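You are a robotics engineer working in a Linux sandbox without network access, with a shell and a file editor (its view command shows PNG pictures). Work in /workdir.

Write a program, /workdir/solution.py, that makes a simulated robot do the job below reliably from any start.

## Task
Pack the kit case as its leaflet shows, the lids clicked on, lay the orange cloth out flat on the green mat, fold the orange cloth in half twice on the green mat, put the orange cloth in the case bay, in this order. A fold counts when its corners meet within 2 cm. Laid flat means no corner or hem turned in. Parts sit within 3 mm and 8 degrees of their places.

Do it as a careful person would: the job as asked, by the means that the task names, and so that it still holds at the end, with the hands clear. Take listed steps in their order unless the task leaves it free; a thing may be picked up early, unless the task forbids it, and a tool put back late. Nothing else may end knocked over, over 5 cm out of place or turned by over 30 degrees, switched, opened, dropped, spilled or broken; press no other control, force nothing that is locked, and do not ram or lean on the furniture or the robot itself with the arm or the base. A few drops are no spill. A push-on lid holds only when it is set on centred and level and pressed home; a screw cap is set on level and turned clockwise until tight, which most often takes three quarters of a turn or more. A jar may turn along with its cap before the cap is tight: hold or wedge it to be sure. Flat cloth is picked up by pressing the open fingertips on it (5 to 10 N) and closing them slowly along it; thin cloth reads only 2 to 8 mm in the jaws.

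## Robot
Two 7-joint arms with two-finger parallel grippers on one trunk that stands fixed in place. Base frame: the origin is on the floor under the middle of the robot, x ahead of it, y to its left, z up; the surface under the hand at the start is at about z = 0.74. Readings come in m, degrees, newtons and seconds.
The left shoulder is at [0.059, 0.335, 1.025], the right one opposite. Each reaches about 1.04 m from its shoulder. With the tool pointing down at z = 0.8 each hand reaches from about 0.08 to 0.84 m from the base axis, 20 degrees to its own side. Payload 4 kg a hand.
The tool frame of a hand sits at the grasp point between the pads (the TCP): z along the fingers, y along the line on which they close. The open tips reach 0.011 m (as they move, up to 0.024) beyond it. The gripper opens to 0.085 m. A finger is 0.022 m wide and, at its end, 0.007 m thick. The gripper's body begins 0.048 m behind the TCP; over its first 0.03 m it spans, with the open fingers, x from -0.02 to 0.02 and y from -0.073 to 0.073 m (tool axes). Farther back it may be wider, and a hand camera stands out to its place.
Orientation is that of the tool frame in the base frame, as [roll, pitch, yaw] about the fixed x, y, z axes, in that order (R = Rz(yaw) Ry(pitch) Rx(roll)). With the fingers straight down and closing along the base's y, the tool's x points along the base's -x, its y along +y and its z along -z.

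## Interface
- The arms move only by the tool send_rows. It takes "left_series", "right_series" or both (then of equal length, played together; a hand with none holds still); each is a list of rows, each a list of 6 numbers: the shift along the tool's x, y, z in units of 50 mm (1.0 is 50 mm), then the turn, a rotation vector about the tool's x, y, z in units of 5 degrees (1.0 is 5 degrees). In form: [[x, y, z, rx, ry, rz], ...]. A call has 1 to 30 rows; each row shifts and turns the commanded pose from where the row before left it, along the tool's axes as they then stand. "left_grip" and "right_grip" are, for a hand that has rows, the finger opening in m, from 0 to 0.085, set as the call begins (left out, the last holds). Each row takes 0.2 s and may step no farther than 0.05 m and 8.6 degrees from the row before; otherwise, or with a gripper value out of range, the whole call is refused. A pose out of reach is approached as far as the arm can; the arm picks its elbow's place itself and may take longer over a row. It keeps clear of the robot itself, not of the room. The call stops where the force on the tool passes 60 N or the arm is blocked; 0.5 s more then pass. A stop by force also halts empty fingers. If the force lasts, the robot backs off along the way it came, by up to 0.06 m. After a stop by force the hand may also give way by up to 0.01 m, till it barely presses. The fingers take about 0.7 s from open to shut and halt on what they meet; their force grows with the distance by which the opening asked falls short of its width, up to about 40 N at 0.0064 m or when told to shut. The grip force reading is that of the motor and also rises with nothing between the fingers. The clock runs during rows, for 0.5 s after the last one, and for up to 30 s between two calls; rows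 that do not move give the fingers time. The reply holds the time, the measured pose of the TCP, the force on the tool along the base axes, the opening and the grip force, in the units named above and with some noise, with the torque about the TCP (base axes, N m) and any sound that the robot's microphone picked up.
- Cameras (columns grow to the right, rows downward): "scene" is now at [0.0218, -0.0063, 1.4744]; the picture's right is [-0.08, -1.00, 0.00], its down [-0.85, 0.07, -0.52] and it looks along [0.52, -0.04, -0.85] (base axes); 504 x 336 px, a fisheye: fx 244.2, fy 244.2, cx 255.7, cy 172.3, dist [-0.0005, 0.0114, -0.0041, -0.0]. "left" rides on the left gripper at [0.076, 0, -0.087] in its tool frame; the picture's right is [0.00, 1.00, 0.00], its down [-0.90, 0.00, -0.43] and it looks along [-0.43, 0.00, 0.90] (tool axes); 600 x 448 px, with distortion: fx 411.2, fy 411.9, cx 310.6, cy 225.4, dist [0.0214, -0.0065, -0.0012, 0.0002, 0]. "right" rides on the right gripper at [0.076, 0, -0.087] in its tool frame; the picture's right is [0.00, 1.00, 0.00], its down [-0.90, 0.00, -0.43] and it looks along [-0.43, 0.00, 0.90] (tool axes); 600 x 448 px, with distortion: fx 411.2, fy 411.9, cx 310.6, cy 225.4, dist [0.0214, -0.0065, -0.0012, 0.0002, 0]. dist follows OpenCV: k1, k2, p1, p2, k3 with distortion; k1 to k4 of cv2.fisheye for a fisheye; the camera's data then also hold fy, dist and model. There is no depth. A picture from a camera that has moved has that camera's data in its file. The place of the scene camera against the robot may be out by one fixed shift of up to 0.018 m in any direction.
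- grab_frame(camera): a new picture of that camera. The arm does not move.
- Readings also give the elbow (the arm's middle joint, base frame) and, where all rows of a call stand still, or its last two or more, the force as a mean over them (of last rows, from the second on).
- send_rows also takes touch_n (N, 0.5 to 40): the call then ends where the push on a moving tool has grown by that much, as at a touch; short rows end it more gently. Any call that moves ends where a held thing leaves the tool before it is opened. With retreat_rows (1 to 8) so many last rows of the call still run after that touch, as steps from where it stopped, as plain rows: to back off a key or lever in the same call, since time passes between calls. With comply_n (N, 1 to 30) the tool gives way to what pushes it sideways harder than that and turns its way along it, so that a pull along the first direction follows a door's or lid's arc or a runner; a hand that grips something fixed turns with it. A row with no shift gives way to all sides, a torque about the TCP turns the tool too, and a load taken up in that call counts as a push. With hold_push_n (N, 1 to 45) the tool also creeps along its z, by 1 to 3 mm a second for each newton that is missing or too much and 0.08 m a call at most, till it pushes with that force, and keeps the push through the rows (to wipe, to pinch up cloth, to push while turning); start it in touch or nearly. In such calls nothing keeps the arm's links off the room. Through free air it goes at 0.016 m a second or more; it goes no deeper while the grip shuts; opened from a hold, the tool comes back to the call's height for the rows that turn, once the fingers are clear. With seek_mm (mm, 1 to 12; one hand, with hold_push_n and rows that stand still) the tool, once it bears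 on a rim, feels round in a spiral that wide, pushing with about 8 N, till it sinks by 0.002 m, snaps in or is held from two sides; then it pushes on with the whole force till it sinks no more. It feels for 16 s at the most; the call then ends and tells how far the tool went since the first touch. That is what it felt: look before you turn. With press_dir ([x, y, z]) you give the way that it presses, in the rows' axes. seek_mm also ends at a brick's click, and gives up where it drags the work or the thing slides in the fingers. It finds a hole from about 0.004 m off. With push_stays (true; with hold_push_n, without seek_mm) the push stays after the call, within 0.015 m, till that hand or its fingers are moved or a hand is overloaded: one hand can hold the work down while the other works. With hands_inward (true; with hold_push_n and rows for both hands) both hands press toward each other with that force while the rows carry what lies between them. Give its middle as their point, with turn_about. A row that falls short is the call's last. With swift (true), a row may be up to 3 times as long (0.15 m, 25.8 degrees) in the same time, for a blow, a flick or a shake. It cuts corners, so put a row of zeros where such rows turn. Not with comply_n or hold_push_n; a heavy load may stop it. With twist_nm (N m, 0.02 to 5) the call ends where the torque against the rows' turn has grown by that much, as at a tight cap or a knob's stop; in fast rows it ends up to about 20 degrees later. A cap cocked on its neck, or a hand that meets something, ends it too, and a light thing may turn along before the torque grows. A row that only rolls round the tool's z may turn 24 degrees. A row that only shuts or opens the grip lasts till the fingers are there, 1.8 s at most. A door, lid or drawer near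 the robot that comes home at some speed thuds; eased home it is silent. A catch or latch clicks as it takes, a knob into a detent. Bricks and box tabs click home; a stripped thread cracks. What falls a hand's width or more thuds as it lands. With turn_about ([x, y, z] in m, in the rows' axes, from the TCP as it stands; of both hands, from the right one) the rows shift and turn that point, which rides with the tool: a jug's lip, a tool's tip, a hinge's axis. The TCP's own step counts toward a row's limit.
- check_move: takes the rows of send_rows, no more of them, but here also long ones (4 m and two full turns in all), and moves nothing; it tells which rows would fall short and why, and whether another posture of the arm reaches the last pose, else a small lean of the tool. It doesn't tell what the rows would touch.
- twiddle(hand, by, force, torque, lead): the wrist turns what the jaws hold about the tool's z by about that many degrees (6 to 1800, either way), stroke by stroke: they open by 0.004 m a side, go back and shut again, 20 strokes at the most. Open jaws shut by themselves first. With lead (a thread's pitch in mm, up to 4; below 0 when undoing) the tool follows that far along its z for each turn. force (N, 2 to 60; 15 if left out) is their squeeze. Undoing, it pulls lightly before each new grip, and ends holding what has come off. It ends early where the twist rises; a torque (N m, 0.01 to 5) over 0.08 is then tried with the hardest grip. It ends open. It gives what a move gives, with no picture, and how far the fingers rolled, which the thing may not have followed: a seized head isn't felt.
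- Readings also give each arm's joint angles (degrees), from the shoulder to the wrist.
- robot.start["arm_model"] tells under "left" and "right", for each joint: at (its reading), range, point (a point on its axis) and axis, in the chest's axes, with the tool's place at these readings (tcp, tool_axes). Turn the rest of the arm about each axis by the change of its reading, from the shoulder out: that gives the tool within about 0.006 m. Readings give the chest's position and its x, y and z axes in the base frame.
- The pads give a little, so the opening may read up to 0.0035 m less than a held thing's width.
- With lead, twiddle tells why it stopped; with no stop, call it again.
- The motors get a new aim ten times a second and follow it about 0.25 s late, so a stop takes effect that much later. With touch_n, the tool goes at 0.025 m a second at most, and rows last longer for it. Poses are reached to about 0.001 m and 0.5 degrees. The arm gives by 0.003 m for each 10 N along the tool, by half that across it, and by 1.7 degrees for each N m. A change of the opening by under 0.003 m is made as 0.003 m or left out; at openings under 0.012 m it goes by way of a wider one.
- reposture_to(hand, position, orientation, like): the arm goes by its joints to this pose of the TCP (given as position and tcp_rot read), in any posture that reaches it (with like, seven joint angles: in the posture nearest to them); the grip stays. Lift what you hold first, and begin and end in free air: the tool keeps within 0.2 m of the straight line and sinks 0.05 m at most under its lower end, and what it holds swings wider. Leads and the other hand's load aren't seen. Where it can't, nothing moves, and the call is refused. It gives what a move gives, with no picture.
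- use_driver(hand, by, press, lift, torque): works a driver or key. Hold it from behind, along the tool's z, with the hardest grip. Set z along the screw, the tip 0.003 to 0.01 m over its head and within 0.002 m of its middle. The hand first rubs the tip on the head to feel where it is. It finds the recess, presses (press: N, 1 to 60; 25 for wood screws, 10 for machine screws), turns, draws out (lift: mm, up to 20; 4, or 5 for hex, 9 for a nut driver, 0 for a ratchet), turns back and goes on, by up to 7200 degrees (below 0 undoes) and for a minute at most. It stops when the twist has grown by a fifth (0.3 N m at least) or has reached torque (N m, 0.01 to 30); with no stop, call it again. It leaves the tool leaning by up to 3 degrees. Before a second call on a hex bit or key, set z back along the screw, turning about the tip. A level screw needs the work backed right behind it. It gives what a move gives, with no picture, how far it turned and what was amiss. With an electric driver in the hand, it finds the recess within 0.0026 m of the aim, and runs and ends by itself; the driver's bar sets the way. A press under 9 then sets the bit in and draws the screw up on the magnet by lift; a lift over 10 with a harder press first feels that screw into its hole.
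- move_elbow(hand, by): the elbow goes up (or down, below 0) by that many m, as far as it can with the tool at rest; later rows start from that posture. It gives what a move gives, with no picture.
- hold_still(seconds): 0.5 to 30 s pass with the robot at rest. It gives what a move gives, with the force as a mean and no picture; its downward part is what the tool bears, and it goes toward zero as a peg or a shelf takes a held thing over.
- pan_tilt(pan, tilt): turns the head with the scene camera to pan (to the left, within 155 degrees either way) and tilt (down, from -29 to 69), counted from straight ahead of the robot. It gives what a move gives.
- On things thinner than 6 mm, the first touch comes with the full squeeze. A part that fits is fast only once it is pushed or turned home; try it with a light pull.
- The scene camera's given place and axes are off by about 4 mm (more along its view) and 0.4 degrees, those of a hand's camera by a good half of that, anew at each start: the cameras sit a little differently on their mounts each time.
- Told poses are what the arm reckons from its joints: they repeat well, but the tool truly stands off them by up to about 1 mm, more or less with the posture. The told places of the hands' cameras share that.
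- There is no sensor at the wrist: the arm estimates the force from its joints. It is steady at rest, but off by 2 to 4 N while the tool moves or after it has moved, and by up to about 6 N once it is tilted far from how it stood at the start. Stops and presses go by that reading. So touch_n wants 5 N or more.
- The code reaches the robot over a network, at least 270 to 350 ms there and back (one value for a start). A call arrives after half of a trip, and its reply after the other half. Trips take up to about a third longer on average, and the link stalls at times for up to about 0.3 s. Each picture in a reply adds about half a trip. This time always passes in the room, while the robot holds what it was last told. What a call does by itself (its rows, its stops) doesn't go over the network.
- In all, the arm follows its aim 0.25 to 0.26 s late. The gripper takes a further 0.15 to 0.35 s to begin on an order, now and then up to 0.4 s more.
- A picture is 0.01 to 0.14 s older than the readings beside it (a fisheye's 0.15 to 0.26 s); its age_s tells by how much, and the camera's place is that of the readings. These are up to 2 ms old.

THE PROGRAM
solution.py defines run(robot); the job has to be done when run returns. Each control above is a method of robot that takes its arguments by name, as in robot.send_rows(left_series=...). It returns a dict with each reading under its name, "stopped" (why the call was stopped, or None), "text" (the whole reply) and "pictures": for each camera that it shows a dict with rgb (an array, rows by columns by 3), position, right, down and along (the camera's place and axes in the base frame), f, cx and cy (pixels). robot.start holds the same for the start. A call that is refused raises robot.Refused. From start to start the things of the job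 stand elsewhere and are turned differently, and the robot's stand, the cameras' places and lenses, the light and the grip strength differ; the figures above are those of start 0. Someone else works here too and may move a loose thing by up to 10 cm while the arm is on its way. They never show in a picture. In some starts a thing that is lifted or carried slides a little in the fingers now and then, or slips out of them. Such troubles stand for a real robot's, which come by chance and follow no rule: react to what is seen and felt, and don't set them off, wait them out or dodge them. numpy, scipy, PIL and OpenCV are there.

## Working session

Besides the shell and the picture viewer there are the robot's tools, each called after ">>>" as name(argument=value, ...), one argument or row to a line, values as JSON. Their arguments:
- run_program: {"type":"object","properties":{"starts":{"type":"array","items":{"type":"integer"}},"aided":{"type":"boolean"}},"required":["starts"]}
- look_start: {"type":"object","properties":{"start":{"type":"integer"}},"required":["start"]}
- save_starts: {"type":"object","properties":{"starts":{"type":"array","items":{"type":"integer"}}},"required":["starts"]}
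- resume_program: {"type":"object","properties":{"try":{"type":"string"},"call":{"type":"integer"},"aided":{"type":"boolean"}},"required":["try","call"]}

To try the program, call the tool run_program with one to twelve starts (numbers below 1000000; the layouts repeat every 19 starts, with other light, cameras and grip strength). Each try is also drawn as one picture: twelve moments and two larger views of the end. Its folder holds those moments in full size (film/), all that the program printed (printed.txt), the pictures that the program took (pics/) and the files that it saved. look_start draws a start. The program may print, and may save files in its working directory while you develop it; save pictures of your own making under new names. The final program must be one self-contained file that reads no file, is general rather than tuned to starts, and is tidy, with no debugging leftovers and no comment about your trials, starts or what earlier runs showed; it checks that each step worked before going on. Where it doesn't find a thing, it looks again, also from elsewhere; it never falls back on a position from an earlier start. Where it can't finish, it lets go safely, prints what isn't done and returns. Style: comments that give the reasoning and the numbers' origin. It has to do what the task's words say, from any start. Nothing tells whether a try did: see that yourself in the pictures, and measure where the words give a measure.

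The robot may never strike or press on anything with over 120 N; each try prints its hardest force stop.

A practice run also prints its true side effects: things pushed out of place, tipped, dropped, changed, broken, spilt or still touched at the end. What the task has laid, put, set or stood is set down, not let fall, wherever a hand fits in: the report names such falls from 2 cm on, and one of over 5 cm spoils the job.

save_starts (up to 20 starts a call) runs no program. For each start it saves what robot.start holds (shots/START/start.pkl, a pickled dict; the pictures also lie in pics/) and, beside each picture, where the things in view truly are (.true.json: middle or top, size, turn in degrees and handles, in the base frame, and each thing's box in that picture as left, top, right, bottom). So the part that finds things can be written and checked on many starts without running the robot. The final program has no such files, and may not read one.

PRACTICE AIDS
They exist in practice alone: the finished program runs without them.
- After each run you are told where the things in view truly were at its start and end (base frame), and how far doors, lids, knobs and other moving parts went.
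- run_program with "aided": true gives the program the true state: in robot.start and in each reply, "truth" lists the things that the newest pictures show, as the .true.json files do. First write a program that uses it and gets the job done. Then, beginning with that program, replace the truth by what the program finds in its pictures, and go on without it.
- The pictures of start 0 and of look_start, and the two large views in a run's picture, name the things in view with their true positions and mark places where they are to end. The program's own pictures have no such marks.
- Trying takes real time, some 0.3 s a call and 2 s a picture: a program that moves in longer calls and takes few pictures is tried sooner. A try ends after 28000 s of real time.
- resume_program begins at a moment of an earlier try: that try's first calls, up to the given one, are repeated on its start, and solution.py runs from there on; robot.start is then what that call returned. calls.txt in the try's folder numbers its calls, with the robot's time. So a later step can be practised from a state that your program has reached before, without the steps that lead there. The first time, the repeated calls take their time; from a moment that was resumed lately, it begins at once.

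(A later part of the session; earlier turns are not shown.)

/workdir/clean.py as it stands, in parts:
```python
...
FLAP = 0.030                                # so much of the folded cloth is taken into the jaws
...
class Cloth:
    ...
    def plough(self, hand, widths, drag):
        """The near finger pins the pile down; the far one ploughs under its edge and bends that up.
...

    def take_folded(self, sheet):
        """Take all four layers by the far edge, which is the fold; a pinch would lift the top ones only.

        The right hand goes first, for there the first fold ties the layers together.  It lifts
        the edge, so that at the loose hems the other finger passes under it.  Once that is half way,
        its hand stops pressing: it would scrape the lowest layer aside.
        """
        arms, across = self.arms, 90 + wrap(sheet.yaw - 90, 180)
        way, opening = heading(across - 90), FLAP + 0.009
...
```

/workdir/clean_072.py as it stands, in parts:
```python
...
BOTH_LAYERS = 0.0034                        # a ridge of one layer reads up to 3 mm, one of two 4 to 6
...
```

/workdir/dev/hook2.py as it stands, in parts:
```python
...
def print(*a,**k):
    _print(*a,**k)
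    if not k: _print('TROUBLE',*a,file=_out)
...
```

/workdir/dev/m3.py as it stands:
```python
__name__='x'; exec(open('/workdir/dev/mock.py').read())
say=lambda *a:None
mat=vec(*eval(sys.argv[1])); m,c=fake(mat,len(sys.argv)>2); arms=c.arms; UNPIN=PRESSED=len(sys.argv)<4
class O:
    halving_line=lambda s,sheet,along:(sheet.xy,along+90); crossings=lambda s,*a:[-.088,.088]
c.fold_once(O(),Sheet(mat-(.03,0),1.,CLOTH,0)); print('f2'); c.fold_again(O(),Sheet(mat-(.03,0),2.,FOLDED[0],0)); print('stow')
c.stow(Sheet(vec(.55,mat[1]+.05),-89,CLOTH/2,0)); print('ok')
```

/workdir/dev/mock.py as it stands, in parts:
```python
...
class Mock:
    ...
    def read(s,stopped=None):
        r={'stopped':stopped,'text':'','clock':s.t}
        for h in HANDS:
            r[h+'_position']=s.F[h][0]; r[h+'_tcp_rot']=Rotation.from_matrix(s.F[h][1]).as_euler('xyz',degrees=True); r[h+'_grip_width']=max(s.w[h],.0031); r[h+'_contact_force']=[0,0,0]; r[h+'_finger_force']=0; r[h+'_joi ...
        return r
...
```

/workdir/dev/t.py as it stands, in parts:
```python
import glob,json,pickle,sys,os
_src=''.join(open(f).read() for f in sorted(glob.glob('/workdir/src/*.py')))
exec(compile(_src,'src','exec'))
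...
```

View /workdir/runs/073_start223/film.png

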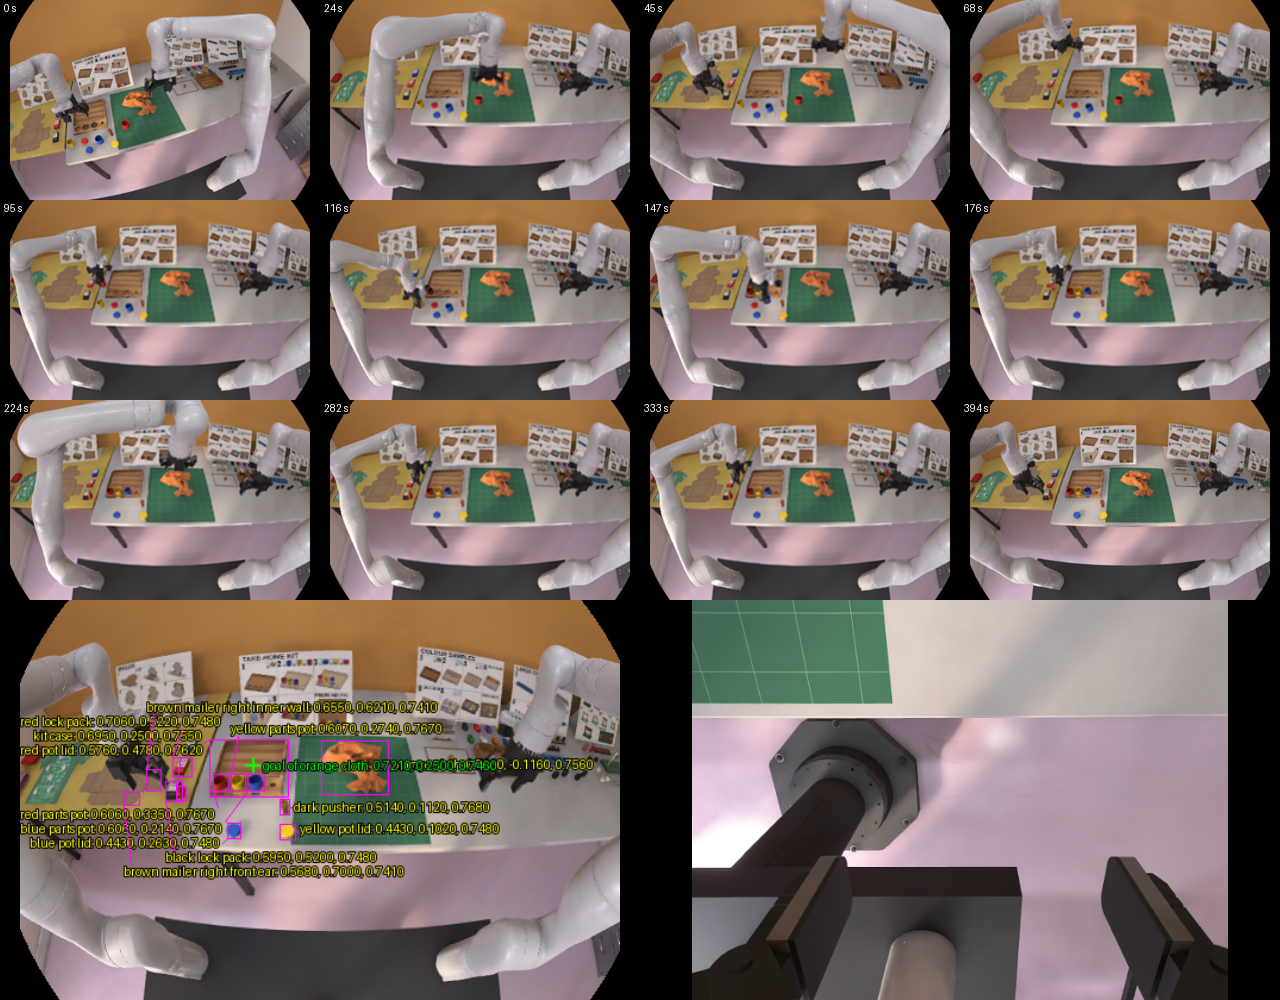

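```bash
cd /workdir && diff clean_072.py clean.py | grep -v '^---' | cut -c1-150 | grep -v "^>" | head -90; for s in 210 212 213 215 217 218 219 227; do echo == $s; grep -E "^(STEP (fold_again|stow)|GRIP|TROUBLE|SHEET)" runs/073_start$s/log.txt | sed -n '/STEP fold_again/,$p' | head -9 | cut -c1-110; done; grep -c "say(\|MAX_REAL" clean_072.py
```

```text
664a665,690
789a816
838a866
870c898,900
<                 self.survey()
880a911,971
1179d1269
< BOTH_LAYERS = 0.0034                        # a ridge of one layer reads up to 3 mm, one of two 4 to 6
1184c1274
< FLAP = 0.027                                # so much of the folded cloth is taken into the jaws
1304a1395
1313,1325c1404,1410
<         for height in (TENT, TENT + 0.02, TENT + 0.04):
<             arms.play({'left': [arms.pose('left')] * 2}, hold_push_n=FIRM, push_stays=True)
<             # The ridge's crest, 15 mm up in the jaws, goes on an arc about the pinned end.
<             inward = 1 - np.sqrt(1 - ((height + 0.015) / norm(line)) ** 2)
<             arms.go('right', shifted(right, inward * line, height), speed=0.08, settle=1)
<             arms.hold({'left': 0.014}, 2, hold_push_n=FIRM)
<             self.squeeze(['left'], FIRM)
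<             self.lift_and_shut(['left'])
<             if BOTH_LAYERS < arms.width('left') or height > TENT + 0.03:
<                 break
<             arms.go('left', shifted(arms.pose('left'), z=-0.03), speed=0.025, touch_n=5)
<             self.keep_pressing(['left'])
<             arms.hold({'left': JAWS + 0.002}, 3, hold_push_n=PRESS)
1617c1702
<     def plough(self, hand):
1620,1621c1705,1706
<         The hand goes back as the jaws close, by half their travel to keep the near finger still,
<         and a third more, which drags the pile along; the other hand goes with the pile.
1624c1709
<         for before, width in itertools.pairwise(np.linspace(FLAP + 0.009, 0, 5)):
1628c1713
<                 shift = across * np.sign(across[0]) * (width - before) / 2 * ((each == hand) + 1 / 3)
1631d1715
<         self.squeeze([hand], PRESS)
1637c1721,1722
<         the edge, so that at the loose hems the other finger passes under it.
1649c1734,1736
<         self.plough('right')
1652c1739,1742
<         self.plough('left')
== 210
STEP fold_again 338 1236
GRIP squeeze [('r', 0.0053)]
GRIP squeeze [('l', 0.0048)]
GRIP lift_and_shut [('l', 0.0039)]
SHEET 0.265 [ 0.5489 -0.1189] -86.0 [0.1783 0.1343] 0.0073
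STEP stow 372 1536
GRIP squeeze [('r', 0.0045)]
SHEET 0.24 [0.7122 0.2022] -85.1 [0.1719 0.1255] 0.013
TROUBLE The kit is packed and the folded cloth lies in the bay.
== 212
STEP fold_again 397 1843
GRIP squeeze [('r', 0.0041)]
GRIP squeeze [('l', 0.0048)]
GRIP lift_and_shut [('l', 0.0048)]
SHEET 0.256 [ 0.5518 -0.0646] -89.1 [0.176 0.131] 0.004
STEP stow 428 2054
GRIP squeeze [('r', 0.0044)]
SHEET 0.269 [0.6056 0.2449] -84.5 [0.1713 0.1387] 0.0343
TROUBLE Spreading the cloth out again, because the cloth does not lie neatly in the bay.
== 213
STEP fold_again 382 1966
GRIP squeeze [('r', 0.0024)]
GRIP squeeze [('l', 0.0046)]
GRIP lift_and_shut [('l', 0.0046)]
SHEET 0.247 [ 0.5515 -0.1149] -88.5 [0.1738 0.1278] 0.0077
STEP stow 414 2195
GRIP squeeze [('r', 0.0032)]
SHEET 0.232 [0.6658 0.2071] 84.1 [0.1721 0.1221] 0.0087
TROUBLE The kit is packed and the folded cloth lies in the bay.
== 215
STEP fold_again 294 1159
GRIP squeeze [('r', 0.0031)]
GRIP squeeze [('l', 0.0039)]
GRIP lift_and_shut [('l', 0.0039)]
SHEET 0.271 [ 0.5489 -0.2175] -86.0 [0.1841 0.1324] 0.0102
STEP stow 325 1414
GRIP squeeze [('r', 0.0043)]
SHEET 0.253 [0.6206 0.098 ] -87.6 [0.1791 0.1276] 0.0081
TROUBLE The kit is packed and the folded cloth lies in the bay.
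== 217
STEP fold_again 404 2029
GRIP squeeze [('r', 0.0031)]
GRIP squeeze [('l', 0.0041)]
GRIP lift_and_shut [('l', 0.0041)]
SHEET 0.256 [ 0.5687 -0.0684] -86.6 [0.1799 0.1285] 0.0042
STEP stow 432 2290
GRIP squeeze [('r', 0.0036)]
SHEET 0.237 [0.7709 0.255 ] -87.4 [0.1728 0.1237] 0.0067
TROUBLE The kit is packed and the folded cloth lies in the bay.
== 218
STEP fold_again 311 1234
GRIP squeeze [('r', 0.0028)]
GRIP squeeze [('l', 0.0039)]
GRIP lift_and_shut [('l', 0.0039)]
SHEET 0.257 [ 0.5531 -0.1656] 89.8 [0.179  0.1291] 0.0038
STEP stow 343 1545
GRIP squeeze [('r', 0.0053)]
SHEET 0.249 [0.6211 0.1537] 88.0 [0.1755 0.1274] 0.0046
TROUBLE The kit is packed and the folded cloth lies in the bay.
== 219
STEP fold_again 272 1040
GRIP squeeze [('r', 0.0056)]
GRIP squeeze [('l', 0.0045)]
GRIP lift_and_shut [('l', 0.0045)]
SHEET 0.25 [ 0.5678 -0.0161] -88.7 [0.176  0.1281] 0.0087
STEP stow 301 1300
GRIP squeeze [('r', 0.004)]
SHEET 0.239 [0.767  0.2997] -88.0 [0.1696 0.1272] 0.0134
TROUBLE Spreading the cloth out again, because the cloth does not lie neatly in the bay.
== 227
STEP fold_again 492 2282
GRIP squeeze [('r', 0.0048)]
GRIP squeeze [('l', 0.0048)]
GRIP lift_and_shut [('l', 0.0048)]
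SHEET 0.26 [ 0.5497 -0.117 ] 89.4 [0.1804 0.1299] 0.0053
STEP stow 524 2596
GRIP squeeze [('r', 0.0035)]
SHEET 0.247 [0.7096 0.2043] 85.5 [0.172  0.1308] 0.0096
TROUBLE The kit is packed and the folded cloth lies in the bay.
0
```

```bash
cd /workdir && cp -r src src_073 && cp clean.py clean_073.py && python - <<'E'
import re,glob
old=open('clean_072.py').read()
def method(t,name):
    m=re.search(r'\n    def %s\(.*?(?=\n\n    def |\n\n\n)'%name,t,re.S); return m.group(0)
for f in glob.glob('src/*.py'):
    t=open(f).read()
    if '    def plough(' in t:
        for n in('plough','stow'): t=t.replace(method(t,n),method(old,n))
    if re.search(r'^FLAP = ',t,re.M):
        t=re.sub(r'^FLAP = .*$',re.search(r'^FLAP = .*$',old,re.M).group(0),t,flags=re.M)
    open(f,'w').write(t)
E
cat src/*.py > hybrid.py && python -m py_compile hybrid.py && diff clean_072.py hybrid.py | grep -E '^[0-9]' | tr '\n' ' '; echo; diff clean_072.py hybrid.py | sed -n '/^1179d/,$p' | cut -c1-130; cp hybrid.py clean.py; timeout 60 python dev/m3.py .535,-.265 2>&1 | tail -6
```

```text
664a665,690 789a816 838a866 870c898,900 880a911,971 1179d1269 1304a1395 1313,1325c1404,1410 1637c1722,1723 1649c1735,1737 1652c1740,1743 
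1179d1269
< BOTH_LAYERS = 0.0034                        # a ridge of one layer reads up to 3 mm, one of two 4 to 6
1304a1395
>         A squeezed ridge of two can read as thin as one of one, so the look after the fold checks that.
1313,1325c1404,1410
<         for height in (TENT, TENT + 0.02, TENT + 0.04):
<             arms.play({'left': [arms.pose('left')] * 2}, hold_push_n=FIRM, push_stays=True)
<             # The ridge's crest, 15 mm up in the jaws, goes on an arc about the pinned end.
<             inward = 1 - np.sqrt(1 - ((height + 0.015) / norm(line)) ** 2)
<             arms.go('right', shifted(right, inward * line, height), speed=0.08, settle=1)
<             arms.hold({'left': 0.014}, 2, hold_push_n=FIRM)
<             self.squeeze(['left'], FIRM)
<             self.lift_and_shut(['left'])
<             if BOTH_LAYERS < arms.width('left') or height > TENT + 0.03:
<                 break
<             arms.go('left', shifted(arms.pose('left'), z=-0.03), speed=0.025, touch_n=5)
<             self.keep_pressing(['left'])
<             arms.hold({'left': JAWS + 0.002}, 3, hold_push_n=PRESS)
---
>         arms.play({'left': [arms.pose('left')] * 2}, hold_push_n=FIRM, push_stays=True)
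>         # The ridge's crest, 15 mm up in the jaws, goes on an arc about the pinned end.
>         inward = 1 - np.sqrt(1 - ((TENT + 0.015) / norm(line)) ** 2)
>         arms.go('right', shifted(right, inward * line, TENT), speed=0.08, settle=1)
>         arms.hold({'left': 0.014}, 2, hold_push_n=FIRM)
>         self.squeeze(['left'], FIRM)
>         self.lift_and_shut(['left'])
1637c1722,1723
<         the edge, so that at the loose hems the other finger passes under it.
---
>         the edge, so that at the loose hems the other finger passes under it.  Once that is half way,
>         its hand stops pressing: it would scrape the lowest layer aside.
1649c1735,1737
<         self.plough('right')
---
>         widths = np.linspace(opening, 0, 5)
>         self.plough('right', widths, 1 / 3)
>         self.squeeze(['right'], PRESS)
1652c1740,1743
<         self.plough('left')
---
>         self.plough('left', widths[:3], 1 / 3)
>         arms.go('left', shifted(arms.pose('left'), z=GIVE * PRESS + 0.0025), speed=0.02, settle=1, slips=0)
>         self.plough('left', widths[2:], -0.1)
>         arms.hold({'left': 0}, 2)
  File "/workdir/dev/m3.py", line 7, in <module>
    c.stow(Sheet(vec(.55,mat[1]+.05),-89,CLOTH/2,0)); print('ok')
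    ~~~~~~^^^^^^^^^^^^^^^^^^^^^^^^^^^^^^^^^^^^^^^^^^
  File "src", line 1756, in stow
  File "src", line 1736, in take_folded
TypeError: Cloth.plough() takes 2 positional arguments but 4 were given
```

```bash
cd /workdir && python - <<'E'
import re,glob
old=open('clean_072.py').read()
def method(t,name):
    m=re.search(r'\n    def %s\(.*?(?=\n\n    def |\n\n\n)'%name,t,re.S); return m.group(0)
for f in glob.glob('src/*.py'):
    t=open(f).read()
    if '    def take_folded(' in t:
        t=t.replace(method(t,'take_folded'),method(old,'take_folded')); open(f,'w').write(t)
E
cat src/*.py > clean.py && python -m py_compile clean.py && diff clean_072.py clean.py | grep -E '^[0-9]' | tr '\n' ' '; echo; timeout 60 python dev/m3.py .535,-.265 2>&1 | tail -4 && cp clean.py solution.py; cmp clean.py solution.py && echo delivered; grep -c "MAX_REAL\|say(\|BOTH_LAYERS" solution.py; python -c "import solution; print(callable(solution.run))"; python -m pyflakes solution.py 2>&1 | head -5
```

```text
664a665,690 789a816 838a866 870c898,900 880a911,971 1179d1269 1304a1395 1313,1325c1404,1410 
f2
stow
ok
delivered
0
True
python3.13: No module named pyflakes
```

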